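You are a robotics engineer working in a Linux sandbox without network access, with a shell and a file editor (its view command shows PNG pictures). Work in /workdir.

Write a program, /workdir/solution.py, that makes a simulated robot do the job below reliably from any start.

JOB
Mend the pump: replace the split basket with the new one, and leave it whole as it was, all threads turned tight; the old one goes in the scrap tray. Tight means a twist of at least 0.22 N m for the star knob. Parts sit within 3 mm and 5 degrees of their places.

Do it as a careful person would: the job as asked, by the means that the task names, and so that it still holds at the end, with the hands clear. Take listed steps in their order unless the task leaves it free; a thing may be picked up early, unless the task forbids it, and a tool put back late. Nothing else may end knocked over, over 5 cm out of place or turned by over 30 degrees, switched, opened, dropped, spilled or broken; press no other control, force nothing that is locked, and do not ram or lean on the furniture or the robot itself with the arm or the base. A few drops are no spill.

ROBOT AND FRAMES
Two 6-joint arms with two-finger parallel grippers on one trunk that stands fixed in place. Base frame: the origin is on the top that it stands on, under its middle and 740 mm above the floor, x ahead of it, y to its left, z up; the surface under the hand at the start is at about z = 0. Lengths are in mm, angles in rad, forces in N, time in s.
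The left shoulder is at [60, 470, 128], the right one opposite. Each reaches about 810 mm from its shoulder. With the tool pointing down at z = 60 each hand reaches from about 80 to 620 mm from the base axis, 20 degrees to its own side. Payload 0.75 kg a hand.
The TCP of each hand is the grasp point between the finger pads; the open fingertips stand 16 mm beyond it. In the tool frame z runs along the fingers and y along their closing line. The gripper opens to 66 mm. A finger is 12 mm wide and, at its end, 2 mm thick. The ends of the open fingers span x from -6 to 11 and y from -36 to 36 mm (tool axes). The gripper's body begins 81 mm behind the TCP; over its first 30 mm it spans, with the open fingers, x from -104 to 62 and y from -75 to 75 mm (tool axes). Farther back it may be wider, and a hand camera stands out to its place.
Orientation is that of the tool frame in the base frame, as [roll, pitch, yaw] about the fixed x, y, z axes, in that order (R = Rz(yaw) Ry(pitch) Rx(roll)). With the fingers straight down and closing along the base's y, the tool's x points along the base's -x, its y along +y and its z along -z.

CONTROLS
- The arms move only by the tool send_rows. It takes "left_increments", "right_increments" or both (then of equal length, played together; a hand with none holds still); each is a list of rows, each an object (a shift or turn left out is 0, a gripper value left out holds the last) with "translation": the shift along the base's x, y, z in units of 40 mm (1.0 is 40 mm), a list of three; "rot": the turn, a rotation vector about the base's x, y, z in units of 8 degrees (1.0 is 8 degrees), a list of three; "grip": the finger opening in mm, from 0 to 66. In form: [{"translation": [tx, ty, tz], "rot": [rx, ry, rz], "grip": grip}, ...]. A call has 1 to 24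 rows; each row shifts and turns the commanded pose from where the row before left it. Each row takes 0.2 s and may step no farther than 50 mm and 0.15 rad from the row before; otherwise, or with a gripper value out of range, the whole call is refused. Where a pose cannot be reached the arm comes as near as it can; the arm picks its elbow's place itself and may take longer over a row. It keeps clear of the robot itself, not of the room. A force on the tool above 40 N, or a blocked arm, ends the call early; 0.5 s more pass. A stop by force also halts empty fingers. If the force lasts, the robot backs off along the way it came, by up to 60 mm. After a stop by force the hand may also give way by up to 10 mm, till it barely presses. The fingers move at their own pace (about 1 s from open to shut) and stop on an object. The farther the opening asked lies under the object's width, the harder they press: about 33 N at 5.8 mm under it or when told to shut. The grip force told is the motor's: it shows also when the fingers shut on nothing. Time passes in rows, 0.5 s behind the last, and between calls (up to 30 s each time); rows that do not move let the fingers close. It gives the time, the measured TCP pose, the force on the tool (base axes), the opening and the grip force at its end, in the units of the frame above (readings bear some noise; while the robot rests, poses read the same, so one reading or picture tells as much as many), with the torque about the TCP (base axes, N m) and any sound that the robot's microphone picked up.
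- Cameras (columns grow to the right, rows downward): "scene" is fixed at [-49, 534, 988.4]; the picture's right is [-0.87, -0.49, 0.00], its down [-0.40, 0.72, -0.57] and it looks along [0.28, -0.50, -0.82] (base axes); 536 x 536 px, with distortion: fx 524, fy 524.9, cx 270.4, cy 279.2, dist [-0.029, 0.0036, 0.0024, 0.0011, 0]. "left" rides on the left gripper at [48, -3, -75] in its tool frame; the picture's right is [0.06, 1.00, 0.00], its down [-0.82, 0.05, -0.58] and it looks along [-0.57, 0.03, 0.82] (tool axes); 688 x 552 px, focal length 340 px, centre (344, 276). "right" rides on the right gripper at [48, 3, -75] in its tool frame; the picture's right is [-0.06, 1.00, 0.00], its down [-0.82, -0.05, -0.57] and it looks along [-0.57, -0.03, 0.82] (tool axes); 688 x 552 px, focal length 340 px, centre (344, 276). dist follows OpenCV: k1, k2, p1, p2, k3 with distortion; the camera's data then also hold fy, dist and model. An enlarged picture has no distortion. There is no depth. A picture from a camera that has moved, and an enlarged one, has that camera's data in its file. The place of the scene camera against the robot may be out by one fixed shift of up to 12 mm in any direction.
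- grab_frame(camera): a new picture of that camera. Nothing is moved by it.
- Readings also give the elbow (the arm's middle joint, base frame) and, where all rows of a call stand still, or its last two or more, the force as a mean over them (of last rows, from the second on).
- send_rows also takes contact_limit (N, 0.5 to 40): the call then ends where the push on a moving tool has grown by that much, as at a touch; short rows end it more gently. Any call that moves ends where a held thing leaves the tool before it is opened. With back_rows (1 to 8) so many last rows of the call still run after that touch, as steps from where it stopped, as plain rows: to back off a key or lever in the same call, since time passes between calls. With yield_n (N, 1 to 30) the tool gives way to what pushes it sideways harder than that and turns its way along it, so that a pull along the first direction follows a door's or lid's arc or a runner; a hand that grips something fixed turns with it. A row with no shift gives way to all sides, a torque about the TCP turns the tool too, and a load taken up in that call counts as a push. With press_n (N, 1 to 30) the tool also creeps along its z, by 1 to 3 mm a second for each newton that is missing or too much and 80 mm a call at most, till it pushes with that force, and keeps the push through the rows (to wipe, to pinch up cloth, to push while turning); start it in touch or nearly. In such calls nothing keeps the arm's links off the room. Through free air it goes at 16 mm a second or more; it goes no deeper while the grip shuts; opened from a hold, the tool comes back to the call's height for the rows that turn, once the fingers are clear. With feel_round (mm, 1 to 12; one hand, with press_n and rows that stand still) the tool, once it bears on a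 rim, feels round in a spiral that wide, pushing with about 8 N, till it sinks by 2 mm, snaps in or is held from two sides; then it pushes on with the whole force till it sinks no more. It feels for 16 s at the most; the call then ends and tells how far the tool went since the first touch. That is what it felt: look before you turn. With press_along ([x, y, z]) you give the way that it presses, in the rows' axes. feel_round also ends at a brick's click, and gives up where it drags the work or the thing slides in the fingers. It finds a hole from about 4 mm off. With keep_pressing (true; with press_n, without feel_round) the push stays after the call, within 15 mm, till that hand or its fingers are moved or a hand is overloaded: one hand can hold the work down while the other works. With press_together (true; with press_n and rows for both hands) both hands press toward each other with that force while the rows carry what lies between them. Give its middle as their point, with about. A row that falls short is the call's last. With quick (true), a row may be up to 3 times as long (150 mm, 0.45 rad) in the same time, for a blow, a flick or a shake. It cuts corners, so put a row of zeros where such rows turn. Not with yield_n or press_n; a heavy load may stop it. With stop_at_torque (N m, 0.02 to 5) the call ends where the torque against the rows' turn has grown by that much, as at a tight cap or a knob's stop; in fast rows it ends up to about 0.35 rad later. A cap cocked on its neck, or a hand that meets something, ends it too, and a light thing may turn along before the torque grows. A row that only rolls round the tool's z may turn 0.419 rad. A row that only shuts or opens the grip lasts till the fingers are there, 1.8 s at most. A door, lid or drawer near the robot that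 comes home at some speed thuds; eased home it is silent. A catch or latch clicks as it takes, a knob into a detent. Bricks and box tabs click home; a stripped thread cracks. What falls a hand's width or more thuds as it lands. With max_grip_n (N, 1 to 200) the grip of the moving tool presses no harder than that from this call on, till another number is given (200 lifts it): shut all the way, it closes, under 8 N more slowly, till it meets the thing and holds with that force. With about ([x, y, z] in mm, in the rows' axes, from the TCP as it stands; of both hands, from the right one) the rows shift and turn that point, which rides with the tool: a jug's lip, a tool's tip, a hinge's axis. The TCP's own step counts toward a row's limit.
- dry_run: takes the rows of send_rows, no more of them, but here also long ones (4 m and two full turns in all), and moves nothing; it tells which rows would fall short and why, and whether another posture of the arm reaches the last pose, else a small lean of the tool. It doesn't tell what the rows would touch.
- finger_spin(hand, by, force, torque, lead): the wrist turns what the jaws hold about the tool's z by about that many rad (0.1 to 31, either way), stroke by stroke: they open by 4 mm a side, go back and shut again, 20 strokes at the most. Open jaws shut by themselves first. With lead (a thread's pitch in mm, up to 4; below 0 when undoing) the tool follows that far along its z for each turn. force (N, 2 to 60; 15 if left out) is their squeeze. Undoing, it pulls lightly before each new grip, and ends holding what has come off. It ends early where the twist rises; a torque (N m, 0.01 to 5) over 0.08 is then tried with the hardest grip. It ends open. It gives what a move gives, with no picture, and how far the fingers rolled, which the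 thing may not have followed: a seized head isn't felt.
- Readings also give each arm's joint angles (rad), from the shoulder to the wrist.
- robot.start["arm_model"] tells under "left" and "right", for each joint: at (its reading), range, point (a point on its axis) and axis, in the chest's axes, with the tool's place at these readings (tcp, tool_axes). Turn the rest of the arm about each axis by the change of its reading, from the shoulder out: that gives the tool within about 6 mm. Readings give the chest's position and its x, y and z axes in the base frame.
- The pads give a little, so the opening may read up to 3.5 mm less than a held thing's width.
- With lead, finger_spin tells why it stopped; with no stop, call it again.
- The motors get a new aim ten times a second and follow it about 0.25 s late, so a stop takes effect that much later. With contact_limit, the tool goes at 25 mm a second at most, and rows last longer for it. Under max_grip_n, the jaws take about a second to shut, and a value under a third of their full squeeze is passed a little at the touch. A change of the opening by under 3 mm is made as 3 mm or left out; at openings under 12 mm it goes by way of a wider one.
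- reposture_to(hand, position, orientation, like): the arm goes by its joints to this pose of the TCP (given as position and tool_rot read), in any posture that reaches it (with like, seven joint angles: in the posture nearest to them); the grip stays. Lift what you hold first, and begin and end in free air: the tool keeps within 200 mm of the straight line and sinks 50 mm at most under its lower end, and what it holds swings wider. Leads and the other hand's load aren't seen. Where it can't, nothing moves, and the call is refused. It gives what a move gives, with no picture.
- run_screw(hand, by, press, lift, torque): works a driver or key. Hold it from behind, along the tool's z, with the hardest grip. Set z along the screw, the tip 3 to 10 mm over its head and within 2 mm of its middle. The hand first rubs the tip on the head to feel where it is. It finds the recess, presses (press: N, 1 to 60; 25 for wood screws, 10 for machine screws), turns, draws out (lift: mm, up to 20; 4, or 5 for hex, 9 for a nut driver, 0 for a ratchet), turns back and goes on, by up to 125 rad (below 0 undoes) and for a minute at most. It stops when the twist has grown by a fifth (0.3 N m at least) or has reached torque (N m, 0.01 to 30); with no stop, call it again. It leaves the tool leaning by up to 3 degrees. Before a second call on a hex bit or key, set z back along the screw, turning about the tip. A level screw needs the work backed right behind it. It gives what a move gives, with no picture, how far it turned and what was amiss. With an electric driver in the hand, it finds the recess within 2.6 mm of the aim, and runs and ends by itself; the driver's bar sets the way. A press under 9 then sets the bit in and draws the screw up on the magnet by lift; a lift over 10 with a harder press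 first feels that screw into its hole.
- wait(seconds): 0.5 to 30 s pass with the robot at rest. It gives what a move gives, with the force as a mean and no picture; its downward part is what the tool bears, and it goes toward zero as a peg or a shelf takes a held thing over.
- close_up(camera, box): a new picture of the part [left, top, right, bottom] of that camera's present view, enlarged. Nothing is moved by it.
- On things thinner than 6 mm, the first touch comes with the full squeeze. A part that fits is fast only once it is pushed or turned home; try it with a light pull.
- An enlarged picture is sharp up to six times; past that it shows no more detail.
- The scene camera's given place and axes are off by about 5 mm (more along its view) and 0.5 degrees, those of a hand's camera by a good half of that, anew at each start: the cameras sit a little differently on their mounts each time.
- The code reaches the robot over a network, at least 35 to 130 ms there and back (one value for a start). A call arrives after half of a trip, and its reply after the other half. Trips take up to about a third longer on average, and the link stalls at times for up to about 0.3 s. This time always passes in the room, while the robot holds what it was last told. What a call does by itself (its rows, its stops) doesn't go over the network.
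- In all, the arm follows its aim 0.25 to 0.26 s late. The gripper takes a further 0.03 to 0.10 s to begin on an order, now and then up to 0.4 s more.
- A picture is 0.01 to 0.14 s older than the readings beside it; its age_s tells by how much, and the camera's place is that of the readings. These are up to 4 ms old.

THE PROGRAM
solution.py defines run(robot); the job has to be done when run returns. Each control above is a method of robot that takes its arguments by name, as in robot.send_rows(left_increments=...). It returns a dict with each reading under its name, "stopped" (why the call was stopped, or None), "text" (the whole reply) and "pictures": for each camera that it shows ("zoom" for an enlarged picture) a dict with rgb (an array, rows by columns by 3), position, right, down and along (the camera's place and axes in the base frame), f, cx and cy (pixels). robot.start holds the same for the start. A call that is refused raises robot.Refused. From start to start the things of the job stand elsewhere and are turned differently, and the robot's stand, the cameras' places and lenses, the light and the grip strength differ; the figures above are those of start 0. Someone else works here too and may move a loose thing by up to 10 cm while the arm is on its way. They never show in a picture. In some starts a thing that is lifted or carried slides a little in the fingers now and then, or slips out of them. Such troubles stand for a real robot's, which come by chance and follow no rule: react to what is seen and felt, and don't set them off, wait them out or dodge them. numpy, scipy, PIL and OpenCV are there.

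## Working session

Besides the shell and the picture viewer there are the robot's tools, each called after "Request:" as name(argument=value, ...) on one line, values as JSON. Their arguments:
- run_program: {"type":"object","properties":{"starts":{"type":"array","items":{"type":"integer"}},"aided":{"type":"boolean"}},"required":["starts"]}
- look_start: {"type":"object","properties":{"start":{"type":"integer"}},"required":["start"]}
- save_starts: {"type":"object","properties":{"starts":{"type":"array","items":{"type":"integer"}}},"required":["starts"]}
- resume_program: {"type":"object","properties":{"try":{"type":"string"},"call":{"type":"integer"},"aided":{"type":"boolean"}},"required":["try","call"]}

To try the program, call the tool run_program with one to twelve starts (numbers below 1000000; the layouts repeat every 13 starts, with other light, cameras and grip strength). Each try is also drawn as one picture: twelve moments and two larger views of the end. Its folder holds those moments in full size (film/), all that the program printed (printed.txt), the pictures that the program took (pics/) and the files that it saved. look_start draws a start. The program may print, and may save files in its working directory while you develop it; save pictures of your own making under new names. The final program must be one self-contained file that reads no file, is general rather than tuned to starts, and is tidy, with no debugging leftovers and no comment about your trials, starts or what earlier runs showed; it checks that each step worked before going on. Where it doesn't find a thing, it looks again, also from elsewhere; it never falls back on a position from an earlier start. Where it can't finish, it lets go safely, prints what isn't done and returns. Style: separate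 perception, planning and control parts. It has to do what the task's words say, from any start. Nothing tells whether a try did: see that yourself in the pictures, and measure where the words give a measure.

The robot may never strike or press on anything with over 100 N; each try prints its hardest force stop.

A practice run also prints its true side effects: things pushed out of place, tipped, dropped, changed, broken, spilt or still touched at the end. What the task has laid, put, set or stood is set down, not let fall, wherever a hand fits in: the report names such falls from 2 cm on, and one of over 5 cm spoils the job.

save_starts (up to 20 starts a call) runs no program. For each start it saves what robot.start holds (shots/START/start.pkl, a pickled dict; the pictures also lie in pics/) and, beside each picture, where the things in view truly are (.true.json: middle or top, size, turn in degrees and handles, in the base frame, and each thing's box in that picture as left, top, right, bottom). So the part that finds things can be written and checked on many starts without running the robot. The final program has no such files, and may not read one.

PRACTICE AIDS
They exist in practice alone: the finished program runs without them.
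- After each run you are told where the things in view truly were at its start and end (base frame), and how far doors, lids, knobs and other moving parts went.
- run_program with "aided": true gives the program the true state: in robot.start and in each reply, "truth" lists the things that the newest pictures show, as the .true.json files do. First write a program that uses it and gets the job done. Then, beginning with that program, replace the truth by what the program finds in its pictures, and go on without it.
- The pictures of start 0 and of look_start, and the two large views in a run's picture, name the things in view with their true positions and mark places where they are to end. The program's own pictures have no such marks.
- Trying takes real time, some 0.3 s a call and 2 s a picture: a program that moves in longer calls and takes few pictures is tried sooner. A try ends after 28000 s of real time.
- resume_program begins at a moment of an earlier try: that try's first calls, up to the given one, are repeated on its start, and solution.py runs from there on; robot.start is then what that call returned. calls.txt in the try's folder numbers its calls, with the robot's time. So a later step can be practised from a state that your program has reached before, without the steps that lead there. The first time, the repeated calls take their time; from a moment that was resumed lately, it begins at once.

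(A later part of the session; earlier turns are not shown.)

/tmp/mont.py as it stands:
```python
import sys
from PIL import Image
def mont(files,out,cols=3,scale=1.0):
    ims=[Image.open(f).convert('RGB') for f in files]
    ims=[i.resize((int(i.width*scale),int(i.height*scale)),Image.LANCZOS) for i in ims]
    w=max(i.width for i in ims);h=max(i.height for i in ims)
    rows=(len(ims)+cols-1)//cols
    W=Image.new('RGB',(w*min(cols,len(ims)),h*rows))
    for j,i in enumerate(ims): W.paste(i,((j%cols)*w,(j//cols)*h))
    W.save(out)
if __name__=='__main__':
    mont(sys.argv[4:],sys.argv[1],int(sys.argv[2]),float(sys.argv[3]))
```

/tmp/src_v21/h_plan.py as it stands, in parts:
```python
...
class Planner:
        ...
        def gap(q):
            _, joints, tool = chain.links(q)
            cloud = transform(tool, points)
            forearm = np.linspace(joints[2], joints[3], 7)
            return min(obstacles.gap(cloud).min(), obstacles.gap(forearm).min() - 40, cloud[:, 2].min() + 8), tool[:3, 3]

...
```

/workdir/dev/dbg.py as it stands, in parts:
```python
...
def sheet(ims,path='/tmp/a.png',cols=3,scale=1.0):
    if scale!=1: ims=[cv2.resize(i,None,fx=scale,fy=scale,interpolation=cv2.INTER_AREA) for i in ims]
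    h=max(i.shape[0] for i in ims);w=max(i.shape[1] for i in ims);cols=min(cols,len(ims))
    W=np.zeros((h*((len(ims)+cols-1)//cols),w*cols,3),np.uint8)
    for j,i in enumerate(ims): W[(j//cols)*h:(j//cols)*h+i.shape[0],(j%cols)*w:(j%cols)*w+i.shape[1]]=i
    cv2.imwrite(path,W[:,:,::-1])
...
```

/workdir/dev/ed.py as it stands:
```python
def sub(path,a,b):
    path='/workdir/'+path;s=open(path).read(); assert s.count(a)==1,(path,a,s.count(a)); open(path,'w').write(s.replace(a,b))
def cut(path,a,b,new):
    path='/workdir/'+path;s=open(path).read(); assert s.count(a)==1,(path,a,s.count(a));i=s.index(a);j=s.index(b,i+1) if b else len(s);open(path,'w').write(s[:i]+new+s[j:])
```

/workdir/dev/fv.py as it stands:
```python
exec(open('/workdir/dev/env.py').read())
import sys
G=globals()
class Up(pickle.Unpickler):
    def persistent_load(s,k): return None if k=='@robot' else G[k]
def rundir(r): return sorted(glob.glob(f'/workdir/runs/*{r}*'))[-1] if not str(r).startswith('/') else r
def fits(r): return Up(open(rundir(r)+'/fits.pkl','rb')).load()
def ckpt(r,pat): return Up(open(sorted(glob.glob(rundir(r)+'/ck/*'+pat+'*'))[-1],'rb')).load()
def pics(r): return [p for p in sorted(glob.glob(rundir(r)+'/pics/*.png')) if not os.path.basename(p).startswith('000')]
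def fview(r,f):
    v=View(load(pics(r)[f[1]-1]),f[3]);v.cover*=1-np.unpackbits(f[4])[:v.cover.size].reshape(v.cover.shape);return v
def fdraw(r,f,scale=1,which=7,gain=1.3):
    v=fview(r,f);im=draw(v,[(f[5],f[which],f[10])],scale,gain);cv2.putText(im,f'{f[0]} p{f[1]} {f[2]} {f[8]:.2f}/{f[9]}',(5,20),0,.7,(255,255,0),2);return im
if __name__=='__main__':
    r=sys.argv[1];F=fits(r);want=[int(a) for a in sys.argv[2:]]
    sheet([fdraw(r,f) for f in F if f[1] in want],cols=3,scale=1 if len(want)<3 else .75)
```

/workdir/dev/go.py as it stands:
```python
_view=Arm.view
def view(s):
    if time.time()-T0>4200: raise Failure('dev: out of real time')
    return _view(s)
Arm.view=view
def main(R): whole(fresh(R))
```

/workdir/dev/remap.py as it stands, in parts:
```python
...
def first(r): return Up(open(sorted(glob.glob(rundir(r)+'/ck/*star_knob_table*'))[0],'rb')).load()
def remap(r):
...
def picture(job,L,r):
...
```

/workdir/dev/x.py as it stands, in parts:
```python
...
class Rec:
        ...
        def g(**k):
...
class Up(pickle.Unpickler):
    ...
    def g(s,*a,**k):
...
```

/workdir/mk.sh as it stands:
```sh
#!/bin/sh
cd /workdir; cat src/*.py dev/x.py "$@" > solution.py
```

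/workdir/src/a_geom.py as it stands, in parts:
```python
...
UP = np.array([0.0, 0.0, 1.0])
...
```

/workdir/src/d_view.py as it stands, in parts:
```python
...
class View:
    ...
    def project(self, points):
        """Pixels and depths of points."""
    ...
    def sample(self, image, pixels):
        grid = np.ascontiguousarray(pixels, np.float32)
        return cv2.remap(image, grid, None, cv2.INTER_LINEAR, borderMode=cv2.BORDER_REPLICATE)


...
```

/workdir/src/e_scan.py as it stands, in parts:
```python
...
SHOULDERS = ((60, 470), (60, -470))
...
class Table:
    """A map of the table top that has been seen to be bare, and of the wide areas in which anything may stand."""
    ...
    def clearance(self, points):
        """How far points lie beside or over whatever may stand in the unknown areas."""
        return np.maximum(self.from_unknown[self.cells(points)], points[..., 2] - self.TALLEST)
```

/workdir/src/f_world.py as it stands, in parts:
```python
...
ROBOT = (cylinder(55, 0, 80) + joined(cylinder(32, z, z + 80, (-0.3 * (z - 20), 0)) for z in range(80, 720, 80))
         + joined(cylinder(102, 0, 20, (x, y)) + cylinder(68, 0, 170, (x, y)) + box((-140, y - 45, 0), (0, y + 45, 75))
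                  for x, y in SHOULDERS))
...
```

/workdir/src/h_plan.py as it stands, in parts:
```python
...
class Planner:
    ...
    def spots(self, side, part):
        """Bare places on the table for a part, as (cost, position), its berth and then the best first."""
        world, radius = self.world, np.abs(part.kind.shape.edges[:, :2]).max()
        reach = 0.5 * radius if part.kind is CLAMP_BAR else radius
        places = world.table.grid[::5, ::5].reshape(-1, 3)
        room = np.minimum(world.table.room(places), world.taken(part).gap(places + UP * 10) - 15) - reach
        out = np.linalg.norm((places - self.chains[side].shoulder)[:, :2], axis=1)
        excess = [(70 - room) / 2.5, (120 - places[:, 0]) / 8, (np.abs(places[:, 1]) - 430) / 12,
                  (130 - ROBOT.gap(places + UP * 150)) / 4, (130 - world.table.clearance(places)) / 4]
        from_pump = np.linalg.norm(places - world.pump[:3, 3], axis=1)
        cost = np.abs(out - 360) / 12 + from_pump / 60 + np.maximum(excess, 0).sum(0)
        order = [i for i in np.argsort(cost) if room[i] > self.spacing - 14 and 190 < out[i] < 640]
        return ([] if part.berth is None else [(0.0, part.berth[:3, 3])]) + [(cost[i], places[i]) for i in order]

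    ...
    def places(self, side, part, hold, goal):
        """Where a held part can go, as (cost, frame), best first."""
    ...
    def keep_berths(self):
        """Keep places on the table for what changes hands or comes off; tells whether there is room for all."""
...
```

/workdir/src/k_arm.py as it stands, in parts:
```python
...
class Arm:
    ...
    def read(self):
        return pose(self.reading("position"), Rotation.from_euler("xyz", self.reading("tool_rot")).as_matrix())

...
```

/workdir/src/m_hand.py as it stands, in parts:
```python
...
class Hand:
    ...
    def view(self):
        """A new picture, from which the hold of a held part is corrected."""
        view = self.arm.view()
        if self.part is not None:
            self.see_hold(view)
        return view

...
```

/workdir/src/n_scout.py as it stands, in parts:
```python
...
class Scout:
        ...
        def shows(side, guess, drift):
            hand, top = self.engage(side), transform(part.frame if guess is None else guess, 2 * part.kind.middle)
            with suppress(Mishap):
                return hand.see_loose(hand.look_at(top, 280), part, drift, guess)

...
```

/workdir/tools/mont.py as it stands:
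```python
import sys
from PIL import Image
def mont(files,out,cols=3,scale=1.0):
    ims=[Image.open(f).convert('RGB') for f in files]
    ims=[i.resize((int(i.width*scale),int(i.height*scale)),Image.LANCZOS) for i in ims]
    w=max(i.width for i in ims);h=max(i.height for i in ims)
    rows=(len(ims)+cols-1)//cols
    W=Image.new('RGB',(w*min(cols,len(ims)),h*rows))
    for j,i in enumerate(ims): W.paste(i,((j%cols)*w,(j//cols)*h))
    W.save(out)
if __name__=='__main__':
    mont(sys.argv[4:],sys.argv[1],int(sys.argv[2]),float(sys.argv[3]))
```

```bash
cd /workdir; pkill -f "for s in 2"; pkill -f ps5.py; grep -l "finds no stand" runs/0[234]*/printed.txt runs/0[234]*/notes.txt 2>/dev/null | cut -d/ -f2 | sort -u | tr '\n' ' '; echo; cat dev/tmap.py | head -40; sed -n 1,125p src/e_scan.py
```

```text
032_start128 041_start206 
exec(open('/workdir/dev/fv.py').read().split("if __name__")[0])
def tmap(job):
    w=job.world;T=w.table;im=np.zeros(T.bare.shape+(3,),np.uint8);im[T.bare]=(120,120,120)
    im[(w.things()+ROBOT).gap(T.grid+UP*10)<0]=(200,60,60)
    for p in w.parts:
        if p.berth is not None: im[p.kind.shape.placed(p.berth).gap(T.grid+UP*10)<0]=(60,200,60)
    return cv2.resize(np.ascontiguousarray(im[::-1,::-1].transpose(1,0,2)),None,fx=2,fy=2,interpolation=0)
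if __name__=='__main__':
    r=sys.argv[1];n,job=ckpt(r,sys.argv[2] if len(sys.argv)>2 else 'end')
    sc=[p for p in pics(r) if 'scene' in p]
    sheet([tmap(job),load(sc[-1])['rgb']],cols=2)
    for p in job.world.parts: print(p.name,None if p.berth is None else p.berth[:2,3])


# =============================================================================
# Perception: searching a wide area, and the free parts of the table
# =============================================================================


SHOULDERS = ((60, 470), (60, -470))


def level_grid(centre, half, step, z):
    """Points on a level square; rows run along y, columns along x."""
    marks = np.arange(-round(half / step), round(half / step) + 1) * step
    x, y = np.meshgrid(centre[0] + marks, centre[1] + marks)
    return np.stack([x, y, np.full_like(x, z)], -1)


def level_slopes(view, grid, step):
    """The slopes of the picture's layers along x and y over a grid; 0 where it is not in view."""
    pixels, depth = view.project(grid)
    seen = view.shows(grid)
    stride = step * view.focal[0] / np.median(depth[seen]) if seen.any() else 1.0
    layers = view.sample(cv2.GaussianBlur(view.layers, (0, 0), max(0.3, 0.4 * stride)), pixels)
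    layers = cv2.GaussianBlur(layers, (0, 0), 0.8)
    return [np.gradient(layers, axis=axis) * seen[..., None] for axis in (1, 0)]


def flattened(shape, yaw, eye):
    """The edge points that eye sees of a turned shape, slid along its rays onto a few levels; their normals; cues."""
    edges = shape.edges_from(eye @ turn_z(yaw))
    edges = edges[in_sight(shape, edges, eye @ turn_z(yaw))]
    edges = Shape(edges[::1 + len(edges) // 130]).placed(upright(0, 0, 0, yaw)).edges
    rays = (edges[:, :3] - eye) / (edges[:, 2:3] - eye[2])
    points = edges[:, :3] - rays * wrap(edges[:, 2:3], 6)
    normals, outs = np.cross(edges[:, 3:6] - rays * edges[:, 5:6], UP), edges[:, 6:9] - rays * edges[:, 8:9]
    return points, normals * np.sign((normals * outs).sum(1))[:, None], edges[:, 9]


def scan(view, shape, period, centre, half, keep=5):
    """The likeliest upright frames of shape, on the level of centre and up to half mm from it."""
    radius = np.linalg.norm(shape.edges[:, :2], axis=1).max()
    step = max(radius / 60, 1.2 * length(centre - view.eye) / view.focal[0], 1.2)
    border, size = round((radius + 8) / step), 2 * round(half / step) + 1
    slopes, answers = {}, {}

    def answer(z, cue, sector):
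        if z not in slopes:
            slopes[z] = level_slopes(view, level_grid(centre, (size // 2 + border) * step, step, centre[2] + z), step)
        if (z, cue, sector) not in answers:
            (along_x, along_y), c, s = slopes[z], math.cos(sector * TURN / 16), math.sin(sector * TURN / 16)
            across, along = contrast(c * along_x + s * along_y, cue), contrast(c * along_y - s * along_x, cue)
            answers[z, cue, sector] = np.clip(across - 0.7 * np.abs(along), -0.03, 0.03 if cue == ANY else 0.08)
        return answers[z, cue, sector]

    yaws = np.linspace(0, period, max(1, math.ceil(period * radius / step / 3)), endpoint=False)
    scores = np.zeros((len(yaws), size, size), np.float32)
    for score, yaw in zip(scores, yaws):
        points, normals, cues = flattened(shape, yaw, view.eye - centre)
        for point, normal, cue in zip(points, normals, cues):
            column, row = np.clip(border + np.round(point[:2] / step).astype(int), 0, 2 * border)
            sector = round(bearing(normal) / TURN * 16) % 16
            score += answer(round(point[2]), int(cue), sector)[row:row + size, column:column + size] / len(points)
    frames, places = [], level_grid(centre, half, step, centre[2])
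    for _ in range(keep):
        turn, row, column = np.unravel_index(np.argmax(scores), scores.shape)
        frames.append(upright(*places[row, column], yaws[turn]))
        alike = np.abs(wrap(yaws - yaws[turn], period or TURN)) * radius < 50
        scores[alike, max(0, row - 5):row + 6, max(0, column - 5):column + 6] = -1
    return frames


def by_merit(fits):
    return sorted(fits, key=lambda fit: -fit.merit)


def candidates(view, shape, period, centre, half, taken=(), others=()):
    """Fits of an upright shape in an area, away from the taken frames, best first."""
    frames = [frame for frame in scan(view, shape, period, centre, half)
              if all(length((frame - other)[:2, 3]) > 35 for other in taken)]
    return by_merit(search_shape(view, shape, frame, spread(6, 6, 6, 1, 1, 3), None, others, 9) for frame in frames)


def free_doubt(view, kind, frame):
    """How far a fallen part may lie from frame, most along the line of sight and about its axis; and the pivot."""
    middle = transform(frame, kind.middle)
    ray = np.r_[10 * (middle - view.eye) / length(middle - view.eye), 0, 0, 0]
    axis = np.r_[0, 0, 0, 12 * DEG * frame[:3, 2]]
    return spread(5, 5, 5, 5, 5, 5) + np.outer(ray, ray) + np.outer(axis, axis), middle


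def lightness(view, points):
    return view.sample(view.layers, view.project(points)[0])[..., 0]


def handle_turn(view, frame):
    """The turn that lays the handle of a standing basket, which is light throughout, on the one in the picture."""
    spine = [(x, y, 126 if abs(x) < 20 else 100) for x in range(-36, 37, 3) for y in (-2, 0, 2)]
    turns = [upright(0, 0, 0, turn * DEG) for turn in range(-90, 90, 2)]
    points = np.array([transform(frame @ turn, spine) for turn in turns])
    light = np.where(view.shows(points), lightness(view, points), np.median(lightness(view, points)))
    return turns[np.argmax(np.percentile(light, 20, axis=1) + light.mean(1))]


def shows_bore(view, frame):
    """Whether what looks like the top of a knob has the dark bore of its underside in it."""
    light, eye = lightness(view, transform(frame, level_grid((0, 0), 7, 1, 27))), within(frame, view.eye)
    return eye[2] > 0.6 * length(eye) and light.min() < 0.7 * np.median(light)


def has_colour(view, kind, frame, others):
    """Whether the picture has a part's colour where it would lie at frame: red for a knob, else a light grey."""
    points = 0.3 * transform(frame, kind.middle) + 0.7 * transform(frame, kind.whole.skin(8))
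    points = points[view.shows(points) & ~hidden_by(others, view.eye, points)]
    if len(points) < 5:
        return False
    light, red, yellow = np.median(view.sample(view.layers, view.project(points)[0][None])[0], axis=0)
    return light > 1.4 and yellow < 0.55 and (red > 0.3) == (kind is STAR_KNOB)


def fit_freely(view, kind, frame, others, radius):
    """Fit a part that need not stand upright and may be rolled any way about its axis."""
    rolls = {STAR_KNOB: (0, -20, 20), STRAINER_BASKET: (0, -30, 30, -60, 60, 90)}.get(kind, (0,))
    doubt, pivot = free_doubt(view, kind, frame)
    fit = best_of([search_shape(view, kind.whole, frame @ upright(0, 0, 0, roll * DEG), doubt, pivot, others, radius)
                   for roll in rolls])
```

```bash
cd /workdir; grep -n "^class Table" -A95 src/e_scan.py; python3 dev/tmap.py 041_start206 0036 | head -0; ls runs/041_start206/ck | head -3
```

```text
163:class Table:
164-    """A map of the table top that has been seen to be bare, and of the wide areas in which anything may stand."""
165-
166-    CENTRE, HALF, STEP = (200.0, 0.0), 640, 4.0
167-    TALLEST = 275.0     # of the things that may stand there
168-
169-    def __init__(self):
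170-        self.grid = level_grid(self.CENTRE, self.HALF, self.STEP, 0.0)
171-        self.bare = np.zeros(self.grid.shape[:2], bool)
172-        self.votes, self.depth = np.zeros(self.bare.shape), np.zeros(self.bare.shape)
173-        self.from_unknown = np.full(self.bare.shape, -1e3)
174-
175-    def depths(self, area):
176-        return cv2.distanceTransform(area.astype(np.uint8), cv2.DIST_L2, 5) * self.STEP
177-
178-    def observe(self, view, weight, known, things):
179-        """Add the even surface under, round and between the known things on the table, unless things hide it."""
180-        seen = view.shows(self.grid) & (np.linalg.norm(self.grid - view.eye, axis=-1) < 1.9 * view.eye[2])
181-        seen[seen] = ~things.hides(view.eye, self.grid[seen], -8.0)
182-        rgb = cv2.medianBlur(view.sample(view.rgb, view.project(self.grid)[0]), 5)
183-        red, green, blue = cv2.split(np.log(cv2.GaussianBlur(rgb.astype(np.float32), (0, 0), 1.0) + 15))
184-        colour = np.stack([(red + green + blue) / 3, 4 * (red - green), 4 * (green - blue)], -1)
185-        even = seen & (np.linalg.norm(np.gradient(colour, axis=(0, 1)), axis=(0, -1)) < 0.055)
186-        feet = np.vstack([known.skin()[:, :2], SHOULDERS])
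187-        sure = self.bare | ((self.grid[..., :2] > feet.min(0)) & (self.grid[..., :2] < feet.max(0))).all(-1)
188-        beside = known.gap(self.grid + UP)
189-        near, bare = sure | (beside < 60), beside < 0
190-        for sample in self.patches(even, sure, 500):
191-            unlike = np.linalg.norm(colour - np.median(colour[sample & sure], axis=0), axis=-1)
192-            bare |= np.any([bare] + self.patches(even & (unlike < 0.45), near & (unlike < 0.25), 30), axis=0)
193-        self.votes += np.where(bare, 1.0, np.where(even, -0.25, -0.7) * seen) * weight
194-        self.bare = cv2.morphologyEx((self.votes > 0).astype(np.uint8), cv2.MORPH_CLOSE, np.ones((5, 5))) > 0
195-        self.bare[[0, -1]] = self.bare[:, [0, -1]] = False
196-        self.depth = self.depths(self.bare)
197-        free = things.gap(self.grid + UP * 10) > 10
198-        unknown = free & (self.depths(self.depths(self.bare | ~free) <= 45) > 45)   # bare strips may be part of a thing
199-        unknown &= self.depths(self.depths(unknown) < 60) < 85                      # small patches are shade or grain
200-        self.from_unknown = self.depths(~unknown) - self.depths(unknown)
201-
202-    @staticmethod
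203-    def patches(area, seeds, least):
204-        """The connected parts of an area that hold at least so many of the seeds."""
205-        solid = cv2.morphologyEx(area.astype(np.uint8), cv2.MORPH_OPEN, np.ones((5, 5)))
206-        labels = cv2.connectedComponents(solid, connectivity=4)[1]
207-        return [labels == label for label in np.flatnonzero(np.bincount(labels[seeds]) >= least) if label > 0]
208-
209-    def rule_out(self, point):
210-        """Take a place that has turned out to be of no use off the map."""
211-        self.bare &= np.linalg.norm((self.grid - point)[..., :2], axis=-1) > 45
212-        self.depth = self.depths(self.bare)
213-
214-    def cells(self, points):
215-        index = np.round((points[..., :2] - self.grid[0, 0, :2]) / self.STEP).astype(int).clip(0, len(self.depth) - 1)
216-        return index[..., 1], index[..., 0]
217-
218-    def room(self, points):
219-        """How far points lie inside the bare parts."""
220-        return np.minimum(self.depth[self.cells(points)], self.from_unknown[self.cells(points)])
221-
222-    def clearance(self, points):
223-        """How far points lie beside or over whatever may stand in the unknown areas."""
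224-        return np.maximum(self.from_unknown[self.cells(points)], points[..., 2] - self.TALLEST)
0120_star_knob_table.pkl
0182_mishap.pkl
0201_star_knob_table.pklTraceback (most recent call last):
  File "/workdir/dev/tmap.py", line 9, in <module>
    r=sys.argv[1];n,job=ckpt(r,sys.argv[2] if len(sys.argv)>2 else 'end')
                        ~~~~^^^^^^^^^^^^^^^^^^^^^^^^^^^^^^^^^^^^^^^^^^^^^
  File "<string>", line 8, in ckpt
IndexError: list index out of range
```

```bash
cd /workdir; python3 dev/tmap.py 041_start206 $(ls runs/041_start206/ck | head -1 | cut -c1-4)
```

```text
star knob [560. 360.]
star knob [560. 240.]
clamp bar [360. 300.]
strainer lid [420. 460.]
split basket [140. -40.]
new basket None
scrap tray None
```

View /tmp/a.png

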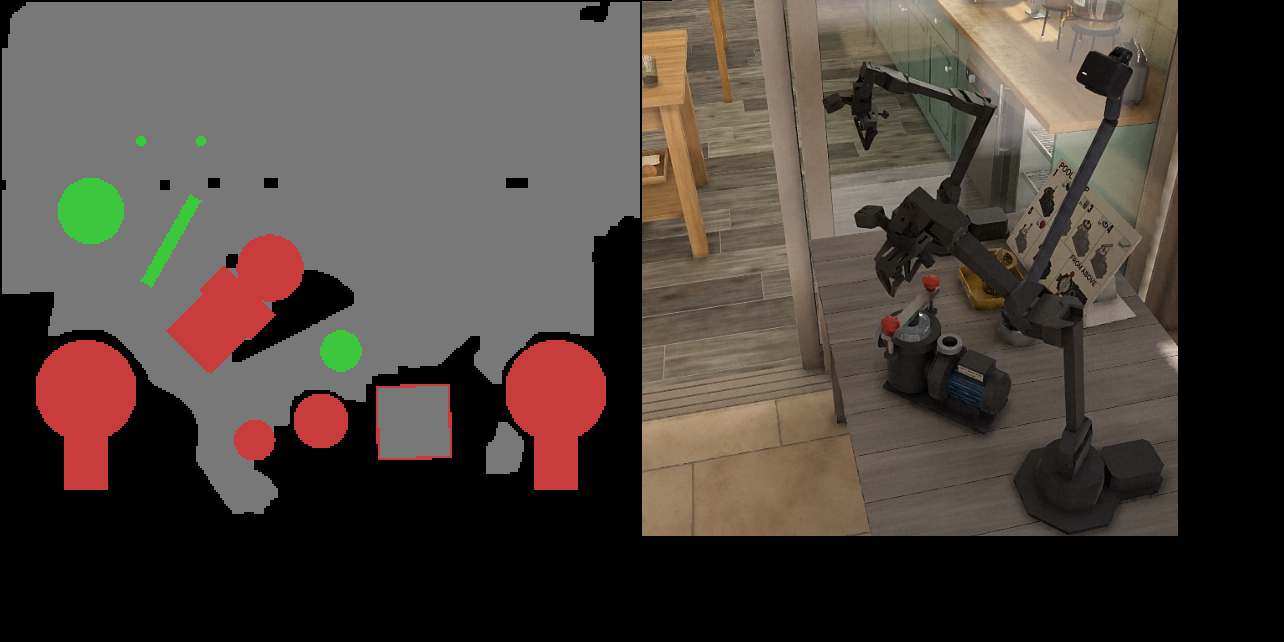

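```bash
cd /workdir; cat dev/remap.py; echo ----; cat dev/umap.py | head -40; grep -n "observe" dev/x.py | cut -c1-250; head -40 runs/041_start206/notes.txt | cut -c1-140 | grep -v "match\|->"
```

```text
exec(open('/workdir/dev/plansim.py').read().split("if __name__")[0])
exec(open('/workdir/dev/fv.py').read().split("if __name__")[0].split('\n',1)[1])
class Replay:
    def __init__(s): s.pic=None
    def grab_frame(s,camera): return {'pictures':{camera:s.pic}}
def first(r): return Up(open(sorted(glob.glob(rundir(r)+'/ck/*star_knob_table*'))[0],'rb')).load()
def remap(r):
    n0,job=first(r);W=job.world;W.table=Table();R=Replay();job.scout.robot=R
    L=pickle.load(open(rundir(r)+'/log.pkl','rb'));P=pics(r);k=0
    begin=max(int(l.split()[0]) for l in open(rundir(r)+'/notes.txt') if 'scrap tray believed' in l and int(l.split()[0])<=n0)
    for n,name,a,rep in L:
        if n>n0:break
        if name!='grab_frame':
            for h in job.hands.values(): h.arm.reply=rep;h.arm.robot=R
            continue
        R.pic=load(P[k]);k+=1
        if n<=begin: continue
        v=job.scout.overview() if a['camera']=='scene' else job.hands[a['camera']].view()
        W.table.observe(v,.3 if a['camera']=='scene' else 1,W.things(),W.things()+ROBOT)
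    return job,L
def picture(job,L,r):
    W=job.world;T=W.table;g=T.grid
    im=np.zeros(g.shape[:2]+(3,),np.uint8);im[T.from_unknown<0]=(120,40,40);im[T.bare]=(120,120,120)
    im[(W.things()+ROBOT).gap(g+UP*10)<10]=(0,0,200)
    for p in W.parts:
        if p.berth is not None: im[p.kind.shape.placed(p.berth).gap(g+UP*10)<0]=(60,200,60)
    for _,_,_,rep in L:
        tr=rep.get('truth');tr=tr['things'] if isinstance(tr,dict) else tr or []
        t=[t for t in tr if t['name']=='leaflet']
        if t:
            Q=transform(upright(*t[0]['centre'][:2],0,t[0]['yaw']*DEG),[(-210,-96,0),(210,-96,0),(210,96,0),(-210,96,0)])
            cv2.polylines(im,[((Q[:,:2]-g[0,0,:2])/4).astype(np.int32)],True,(255,255,0));break
    im=cv2.resize(im[::-1],None,fx=1.35,fy=1.35,interpolation=cv2.INTER_NEAREST);cv2.putText(im,r,(5,20),0,.6,(255,255,255),1);return im
if __name__=='__main__':
    ims=[]
    for r in sys.argv[1:]:
        job,L=remap(r);job.planner.keep_berths();ims.append(picture(job,L,r))
        if not os.environ.get('FAST'): print(r,' '.join(sim(int(r.split('start')[1])%13,None,(job.world,job.planner))),flush=True)
    sheet(ims,os.environ.get('OUT','/tmp/a.png'),cols=3)
----
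exec(open('/workdir/dev/fv.py').read().split("if __name__")[0])
def umap(r,pat='_end'):
    n,job=ckpt(r,pat);W=job.world;T=W.table;g=T.grid
    im=np.zeros(g.shape[:2]+(3,),np.uint8);im[T.bare]=(120,120,120)
    known=(W.things()+ROBOT).gap(g+UP*10)<10;im[known]=(0,0,200)
    unk=(~T.bare&~known).astype(np.uint8)
    d=cv2.distanceTransform(unk,cv2.DIST_L2,5)*4
    core=d>70;dd=cv2.distanceTransform((~core).astype(np.uint8),cv2.DIST_L2,5)*4
    im[(dd<95)&(unk>0)]=(120,40,40)
    L=pickle.load(open(rundir(r)+'/log.pkl','rb'))
    for _,_,_,rep in L:
        tr=rep.get('truth');tr=tr['things'] if isinstance(tr,dict) else tr or []
        t=[t for t in tr if t['name']=='leaflet']
        if t:
            P=transform(upright(*t[0]['centre'][:2],0,t[0]['yaw']*DEG),[(-210,-96,0),(210,-96,0),(210,96,0),(-210,96,0)])
            cv2.polylines(im,[((P[:,:2]-g[0,0,:2])/4).astype(np.int32)],True,(255,255,0));break
    return cv2.resize(im[::-1],None,fx=1.5,fy=1.5,interpolation=cv2.INTER_NEAREST)
if __name__=='__main__': sheet([umap(r,'0_star' if 0 else 'star_knob_table') for r in sys.argv[1:]],cols=3,scale=1)
   2   swept left 1 p [282.  388.2 346.5] [-3.3  0.3  1.5 -0.1 -0.3  0. ] F [-0.9, 0.9, -1.1] tw 0.01 w 66.0 0.0
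   3  calibrate left True [ 42.7  -2.7 -71.9]
   4   swept left 1 p [301.1 470.1 342.7] [ 1.3  0.1 -2.3 -0.1  0.2 -0.1] F [3.6, 0.2, 2.1] tw 0.01 w 66.0 0.0
   6   swept right 1 p [ 282.5 -388.3  346.8] [-2.8 -0.4  1.8  0.2 -0.5  0. ] F [-0.2, -1.4, -0.9] tw -0.00 w 66.0 0.1
   7  calibrate right True [ 49.    1.6 -73.5]
   7  # find pump
   8    swept right 1 p [ 301.1 -469.6  344.5] [ 1.3  0.4 -0.5 -0.   0.2  0.2] F [0.0, 0.0, 1.6] tw 0.03 w 66.0 0.1
  11   swept right 1 p [-160.1 -292.5  397.4] [ 0.9 -0.5  0.1 -0.1 -0.3 -0. ] F [-0.2, 0.8, 1.1] tw 0.06 w 66.0 0.0
  13   swept right 1 p [-102.7 -247.   395.9] [-0.4  0.5 -1.4 -0.1 -0.2 -0.1] F [-1.7, 1.8, 2.5] tw 0.01 w 66.0 0.0
  15    swept right 1 p [ 299.5 -469.9  344.8] [-0.3  0.1 -0.2 -0.1 -0.2 -0.2] F [0.6, -0.9, 0.2] tw -0.02 w 66.0 0.2
  16    swept left 1 p [240.6 319.3 348.6] [-3.1  3.6  3.6 -0.4 -0.5 -0.1] F [-1.1, 0.6, -0.3] tw 0.03 w 66.0 0.0
  18   swept left 1 p [272.9 164.6 397.6] [ 1.2 -0.7  0.3  0.1  0.   0.3] F [-2.1, 3.7, -5.1] tw 0.03 w 66.0 0.1
  19  pump [305.8 101.6   0.  136.3   0. ] true [([302.0, 102.0, 184.0], 135.0, 0)] [([250.0, 153.0, 117.0], 135.0, 0)]
  19  # find pump
  20    swept left 1 p [300.3 469.2 344.5] [ 0.5 -0.8 -0.5  0.2  0.2 -0. ] F [-0.2, 0.3, -0.4] tw -0.02 w 66.0 0.1
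  21   swept right 1 p [263.2   4.4 346.7] [-1.2 -0.9  3.8  0.3 -0.1  0.1] F [0.0, 0.7, 1.3] tw -0.00 w 66.0 0.1
  22  pump [305.6 101.6   0.  136.2   0. ] true [([302.0, 102.0, 184.0], 135.0, 0)] [([250.0, 153.0, 117.0], 135.0, 0)]
  23   swept right 1 p [ 299.5 -470.1  345.4] [-0.3 -0.1  0.4 -0.1  0.  -0.2] F [0.1, 0.4, 0.5] tw 0.01 w 66.0 0.1
  24  # find new basket
  26   swept right 2 p [ -69.4 -349.6  319.7] [-0.7  1.3  1.1  0.1  0.1  0. ] F [-1.2, 0.7, 1.8] tw 0.01 w 66.0 0.1
  28   swept right 1 p [-205.9 -133.9  321.9] [ 2.  -2.3  3.3  0.1  0.3 -0. ] F [2.8, -4.7, -4.8] tw -0.04 w 66.0 0.1
  31    swept right 2 p [ 298.3 -469.9  345.4] [-1.5  0.1  0.4 -0.2  0.  -0.2] F [0.6, -0.5, 1.9] tw 0.08 w 66.0 0.1
  32    swept left 1 p [243.5 314.4 345.3] [-0.2 -1.3  0.3 -0.1 -0.  -0.2] F [-0.9, -0.1, -0.4] tw 0.02 w 66.0 0.0
  34   swept left 1 p [340.3 159.4 362.4] [ 0.5  2.   2.9 -0.  -0.3  0.1] F [-3.3, 4.4, -5.2] tw -0.03 w 66.0 0.1
```

```bash
cd /workdir; cat > /tmp/m206.py <<'E'
exec(open('/workdir/dev/remap.py').read().split("if __name__=='__main__':\n    ims")[0])
ims=[];old=Table.observe
def obs(s,view,w,known,things):
    b=s.votes.copy();old(s,view,w,known,things);d=s.votes-b
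    im=(view.sample(view.rgb,view.project(s.grid)[0])*view.shows(s.grid)[...,None]).astype(np.uint8)
    im=np.clip(im*1.4,0,255).astype(np.uint8)
    c,_=cv2.findContours((d>0).astype(np.uint8),cv2.RETR_LIST,cv2.CHAIN_APPROX_NONE);cv2.drawContours(im,c,-1,(0,255,0),1)
    if w==1 or len(ims)==0: ims.append(cv2.resize(np.ascontiguousarray(im[::-1,::-1].transpose(1,0,2))[:230],None,fx=1.6,fy=1.6))
Table.observe=obs
job,L=remap(sys.argv[1]);sheet(ims[:6],cols=3)
E
python3 /tmp/m206.py 041_start206
```

```text
(no output)
```

View /tmp/a.png

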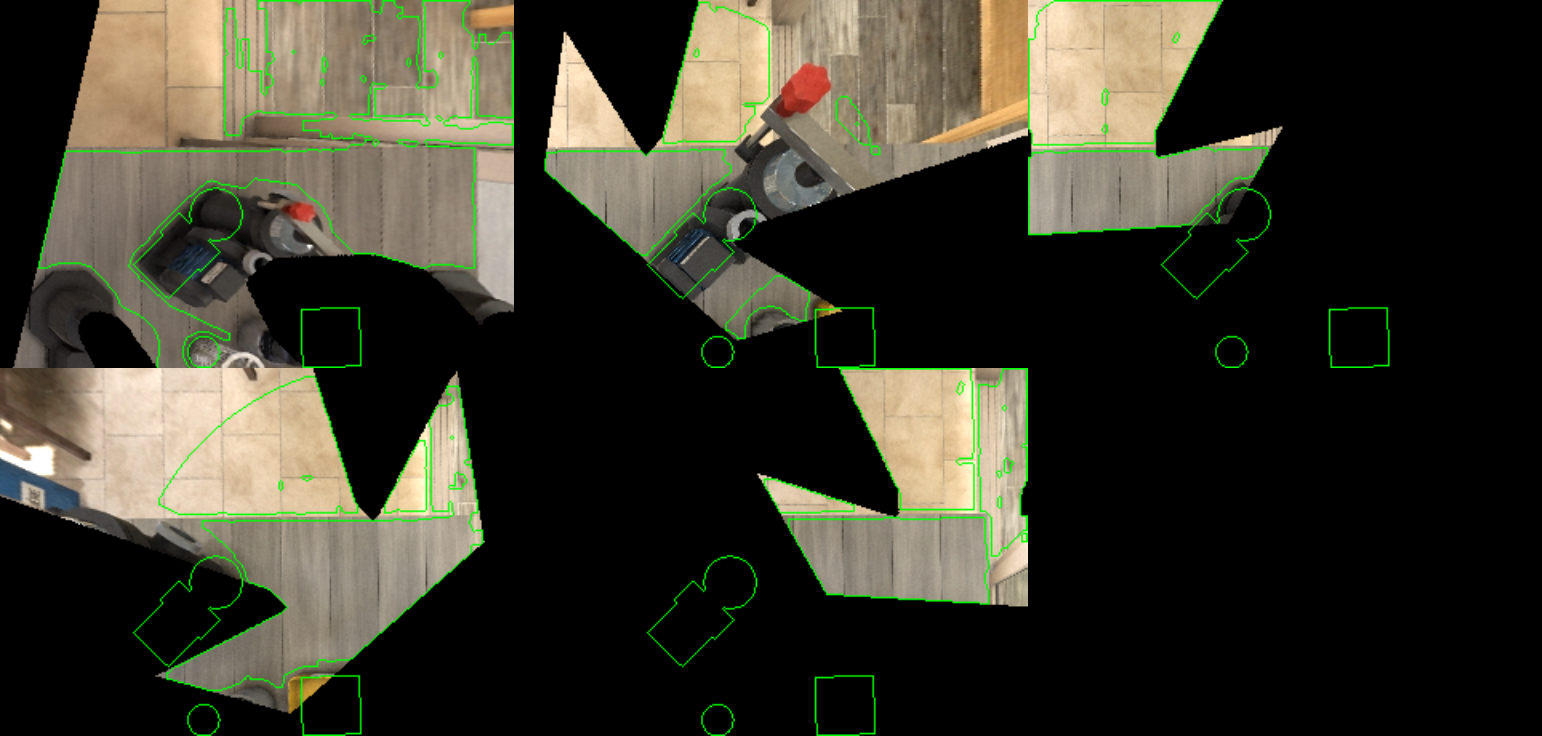

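```bash
cd /workdir; python3 - <<'E'
exec(open('dev/ed.py').read())
sub('src/e_scan.py','''        self.bare = np.zeros(self.grid.shape[:2], bool)
''','''        self.bare = self.proven = np.zeros(self.grid.shape[:2], bool)   # proven: seen to be bare from close by
''')
sub('src/e_scan.py','''        sure = self.bare | ((self.grid''','''        sure = self.proven | ((self.grid''')
sub('src/e_scan.py','''        self.bare[[0, -1]] = self.bare[:, [0, -1]] = False
''','''        self.bare[[0, -1]] = self.bare[:, [0, -1]] = False
        self.proven = self.bare & (self.proven | (bare & (weight >= 1)))
''')
E
cat > dev/cmpmap.py <<'E'
exec(open('/workdir/dev/remap.py').read().split("if __name__=='__main__':\n    ims")[0])
os.makedirs('/tmp/maps',exist_ok=True)
for d in sys.argv[1:]:
    r=os.path.basename(d);n,j0=first(r);job,L=remap(r);g=job.world.table.grid
    m=np.min([np.linalg.norm(g[...,:2]-s,axis=-1) for s in SHOULDERS],0)<640;m&=g[...,0]>60
    a,b=j0.world.table,job.world.table
    print(r,int(r.split('start')[1])%13,'bare',(a.bare&m).sum(),(b.bare&m).sum(),'known',((a.from_unknown>0)&m).sum(),((b.from_unknown>0)&m).sum(),flush=True)
    for p in job.world.parts+j0.world.parts: p.berth=None
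    cv2.imwrite('/tmp/maps/%s.png'%r,np.hstack([picture(j0,L,r),picture(job,L,r)])[...,::-1])
E
export OMP_NUM_THREADS=1 OPENBLAS_NUM_THREADS=1; python3 dev/cmpmap.py runs/041_* runs/032_start128 runs/039_start17* > /tmp/c1.txt 2>&1 & python3 dev/cmpmap.py runs/040_* runs/039_start18* > /tmp/c2.txt 2>&1; wait; cat /tmp/c1.txt /tmp/c2.txt | sort -k2n
```

```text
                                                                        ^^^^^^^^^^
                                              ~~~~~^^^
    corner = self.shoulder + self.upper * (turn_z(q[0]) @ turn_y(q[1] - self.crook))[:, 2]
    marks = hand.arm.chain.middle_line(hand.arm.q)
    r=os.path.basename(d);n,j0=first(r);job,L=remap(r);g=job.world.table.grid
  File "/workdir/dev/cmpmap.py", line 4, in <module>
  File "/workdir/src/g_kin.py", line 67, in middle_line
  File "/workdir/src/n_scout.py", line 35, in overview
  File "<string>", line 18, in remap
039_start182 0 bare 24251 24252 known 29907 29907
040_start195 0 bare 29948 29959 known 36473 36473
AttributeError: 'Chain' object has no attribute 'crook'
Traceback (most recent call last):
039_start183 1 bare 33717 33719 known 39068 39068
041_start196 1 bare 28767 27008 known 32112 30927
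039_start184 2 bare 32507 32053 known 38320 38089
041_start197 2 bare 32820 32820 known 38662 38662
040_start185 3 bare 33080 32989 known 37899 37899
041_start198 3 bare 27395 27315 known 31688 31688
040_start186 4 bare 25925 25239 known 29993 29039
041_start199 4 bare 32619 32676 known 37758 37758
040_start187 5 bare 33371 33426 known 38597 38597
041_start200 5 bare 31479 31479 known 37824 37824
040_start175 6 bare 28841 28841 known 33600 33600
040_start188 6 bare 34274 34315 known 39247 39264
041_start201 6 bare 35128 35128 known 39152 39152
040_start189 7 bare 35132 35182 known 39270 39270
041_start202 7 bare 34429 34431 known 39280 39280
040_start190 8 bare 25659 25659 known 30870 30870
041_start203 8 bare 28512 28558 known 32100 32100
040_start191 9 bare 32670 32670 known 37120 37120
041_start204 9 bare 33097 33097 known 38146 38146
040_start192 10 bare 35056 35063 known 38129 38129
041_start205 10 bare 33451 33451 known 38055 38055
039_start180 11 bare 24812 24812 known 28907 28907
040_start193 11 bare 28402 28394 known 32821 32807
041_start193 11 bare 28291 28280 known 32726 32715
041_start206 11 bare 39544 31182 known 44066 36225
039_start181 12 bare 31720 31463 known 36613 36335
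040_start194 12 bare 32999 32999 known 36278 36278
```

```bash
cd /workdir; python3 tools/mont.py /tmp/a.png 2 0.9 /tmp/maps/041_start206.png /tmp/maps/041_start196.png /tmp/maps/040_start186.png /tmp/maps/040_start193.png
```

```text
(no output)
```

View /tmp/a.png

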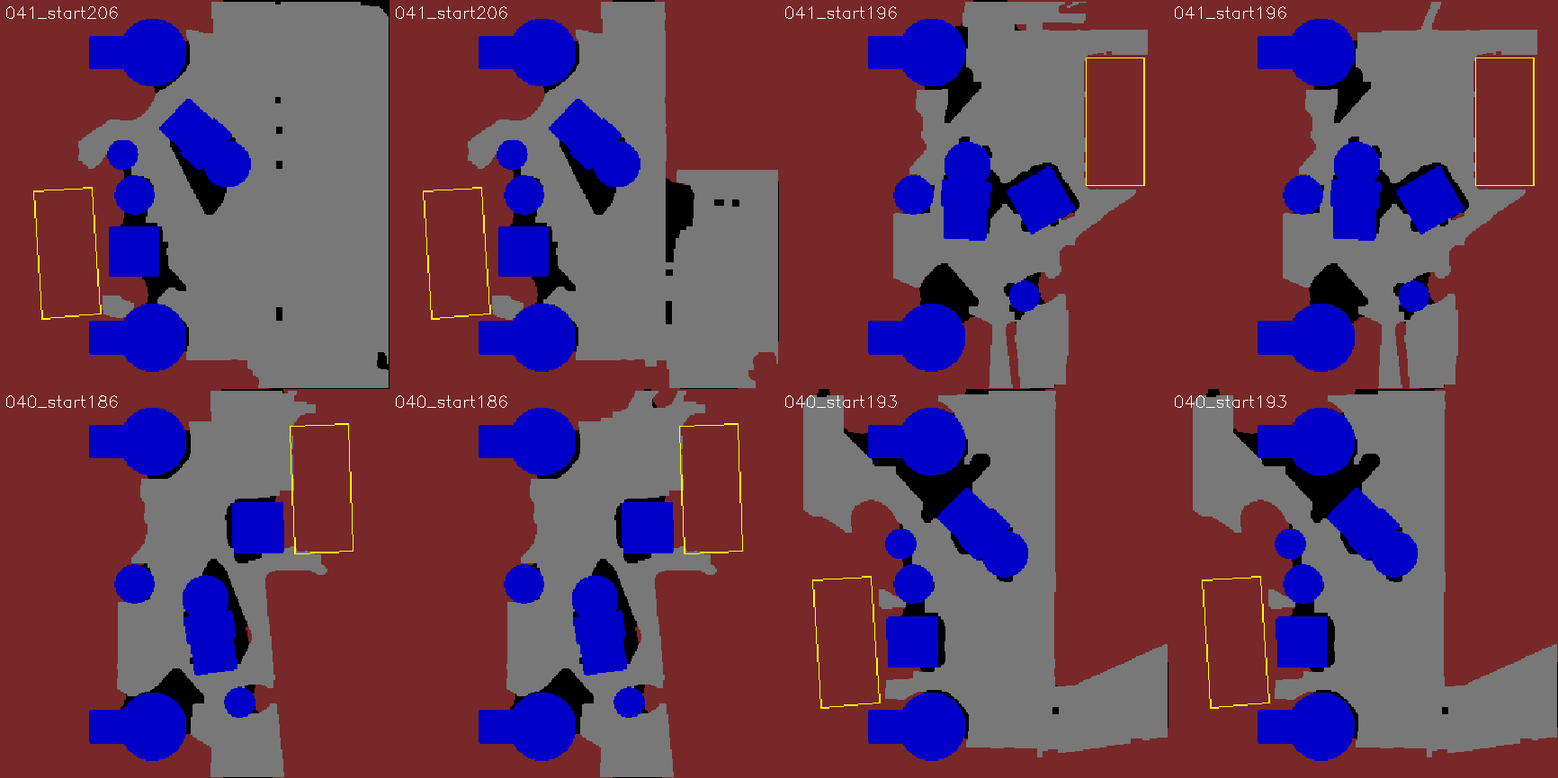

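```bash
cd /workdir; python3 - <<'E'
exec(open('dev/ed.py').read())
sub('src/e_scan.py','''        self.from_unknown = np.full(self.bare.shape, -1e3)
''','''        self.from_unknown = np.full(self.bare.shape, -1e3)
        self.front = 0.0    # how far ahead things are known to stand on it
''')
sub('src/e_scan.py','''        sure = self.proven | ((self.grid''','''        self.front = max(self.front, feet[:, 0].max())
        sure = self.proven | ((self.grid''')
sub('src/h_plan.py','''        excess = [(70 - room) / 2.5, (120 - places[:, 0]) / 8, (np.abs(places[:, 1]) - 430) / 12,
                  (130 - ROBOT.gap(places + UP * 150)) / 4, (130 - world.table.clearance(places)) / 4]
''','''        excess = [(70 - room) / 2.5, (120 - places[:, 0]) / 8, (places[:, 0] - world.table.front) / 6,
                  (np.abs(places[:, 1]) - 430) / 12, (130 - ROBOT.gap(places + UP * 150)) / 4,
                  (130 - world.table.clearance(places)) / 4]
''')
E
cat > dev/berths.py <<'E'
exec(open('/workdir/dev/remap.py').read().split("if __name__=='__main__':\n    ims")[0])
for d in sys.argv[1:]:
    r=os.path.basename(d);n,j0=first(r);job,L=remap(r);ok=job.planner.keep_berths()
    f=lambda j:' '.join('%d,%d'%tuple(p.berth[:2,3]) for p in j.world.parts if p.berth is not None)
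    print(r[-3:],int(r.split('start')[1])%13,ok,round(job.world.table.front),'old',f(j0),'| new',f(job),flush=True)
E
export OMP_NUM_THREADS=1 OPENBLAS_NUM_THREADS=1; python3 dev/berths.py runs/041_* > /tmp/c1.txt 2>&1 & python3 dev/berths.py runs/039_start18[0-4] runs/040_start18[56] runs/040_start19[045] > /tmp/c2.txt 2>&1; wait; cat /tmp/c1.txt /tmp/c2.txt | sort -k2n
```

```text
182 0 True 381 old 380,-220 460,520 360,480 0,-200 100,100 | new 380,-220 -60,200 360,480 0,-200 100,100
195 0 True 377 old 480,-420 360,500 120,120 420,-200 | new 400,-500 360,500 120,120 420,-200
183 1 True 524 old 240,300 300,360 420,420 360,260 20,-140 | new 240,300 300,360 420,420 360,260 20,-140
196 1 True 526 old 420,360 240,300 420,440 360,260 20,-140 | new 420,360 240,300 420,440 360,260 20,-140
184 2 True 485 old 420,-280 400,-540 580,-220 480,-400 140,0 | new 400,-280 400,-540 560,-220 480,-400 140,0
197 2 True 482 old 60,-160 620,-360 560,-220 460,-420 160,0 | new 60,-160 200,140 480,-240 460,-420 160,0
185 3 True 524 old 360,-200 540,-320 600,-400 400,-340 | new 360,-200 520,-320 600,-400 400,-340
198 3 True 519 old 360,-280 300,400 400,460 560,-420 340,-380 | new 360,-280 300,400 400,460 560,-420 340,-380
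186 4 True 488 old 120,100 220,160 380,-540 60,-160 | new 120,100 220,160 380,-540 60,-160
199 4 True 484 old 440,-520 420,-40 480,-140 580,-420 | new 440,-260 540,-400 480,-520 480,-100
200 5 True 480 old 600,-420 320,-400 420,-500 440,-140 | new 300,-340 380,0 420,-500 440,-140
201 6 True 485 old 120,120 120,-220 520,-160 480,-340 | new 120,120 120,-220 500,-160 480,-340
202 7 True 481 old 160,120 540,-180 240,-320 600,-440 | new 160,120 480,-360 600,-420 240,-320
190 8 True 362 old 100,120 440,-200 20,180 400,-360 | new 100,120 440,-220 20,180 360,-380
203 8 True 371 old 500,-40 440,-520 500,-180 400,-380 | new 260,-320 120,100 480,-200 380,-380
204 9 True 481 old 220,260 300,440 420,60 420,520 | new 220,260 300,440 420,60 420,520
205 10 True 474 old 400,-40 460,-540 500,-140 480,-360 | new 460,-540 380,-40 480,-100 480,-360
180 11 True 389 old 360,440 280,580 340,520 360,320 160,-20 | new 360,440 280,580 340,520 360,320 160,-20
193 11 True 385 old 340,460 300,580 320,520 340,340 160,-20 | new 340,460 300,580 320,520 340,340 160,-20
206 11 True 390 old 560,360 560,240 360,300 420,460 140,-40 | new 360,280 100,60 360,540 320,400 140,-40
181 12 True 486 old 360,120 260,300 480,100 360,520 380,-60 | new 360,120 260,300 480,100 360,520 380,-60
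194 12 True 483 old 280,440 280,520 480,100 400,520 380,0 | new 280,440 280,520 480,100 400,520 380,0
```

```bash
cd /workdir; sed -i 's|(places\[:, 0\] - world.table.front) / 6,|(places[:, 0] - world.table.front - 40) / 5,|' src/h_plan.py; export OMP_NUM_THREADS=1 OPENBLAS_NUM_THREADS=1; python3 dev/berths.py runs/041_start206 runs/041_start203 runs/041_start197 > /tmp/c1.txt 2>&1 & python3 dev/berths.py runs/039_start182 runs/040_start195 > /tmp/c2.txt 2>&1; wait; cat /tmp/c1.txt /tmp/c2.txt | sort -k2n; awk 'length>120{print FILENAME": "FNR}' src/*.py; ./mk.sh dev/go.py; cp -r src bak/src_042
```

```text
182 0 True 381 old 380,-220 460,520 360,480 0,-200 100,100 | new 380,-220 -60,200 360,480 0,-200 100,100
195 0 True 377 old 480,-420 360,500 120,120 420,-200 | new 420,-500 360,500 120,120 420,-200
197 2 True 482 old 60,-160 620,-360 560,-220 460,-420 160,0 | new 60,-160 200,140 540,-220 460,-420 160,0
203 8 True 371 old 500,-40 440,-520 500,-180 400,-380 | new 280,-320 120,100 480,-200 400,-380
206 11 True 390 old 560,360 560,240 360,300 420,460 140,-40 | new 360,280 100,60 360,540 320,400 140,-40
```

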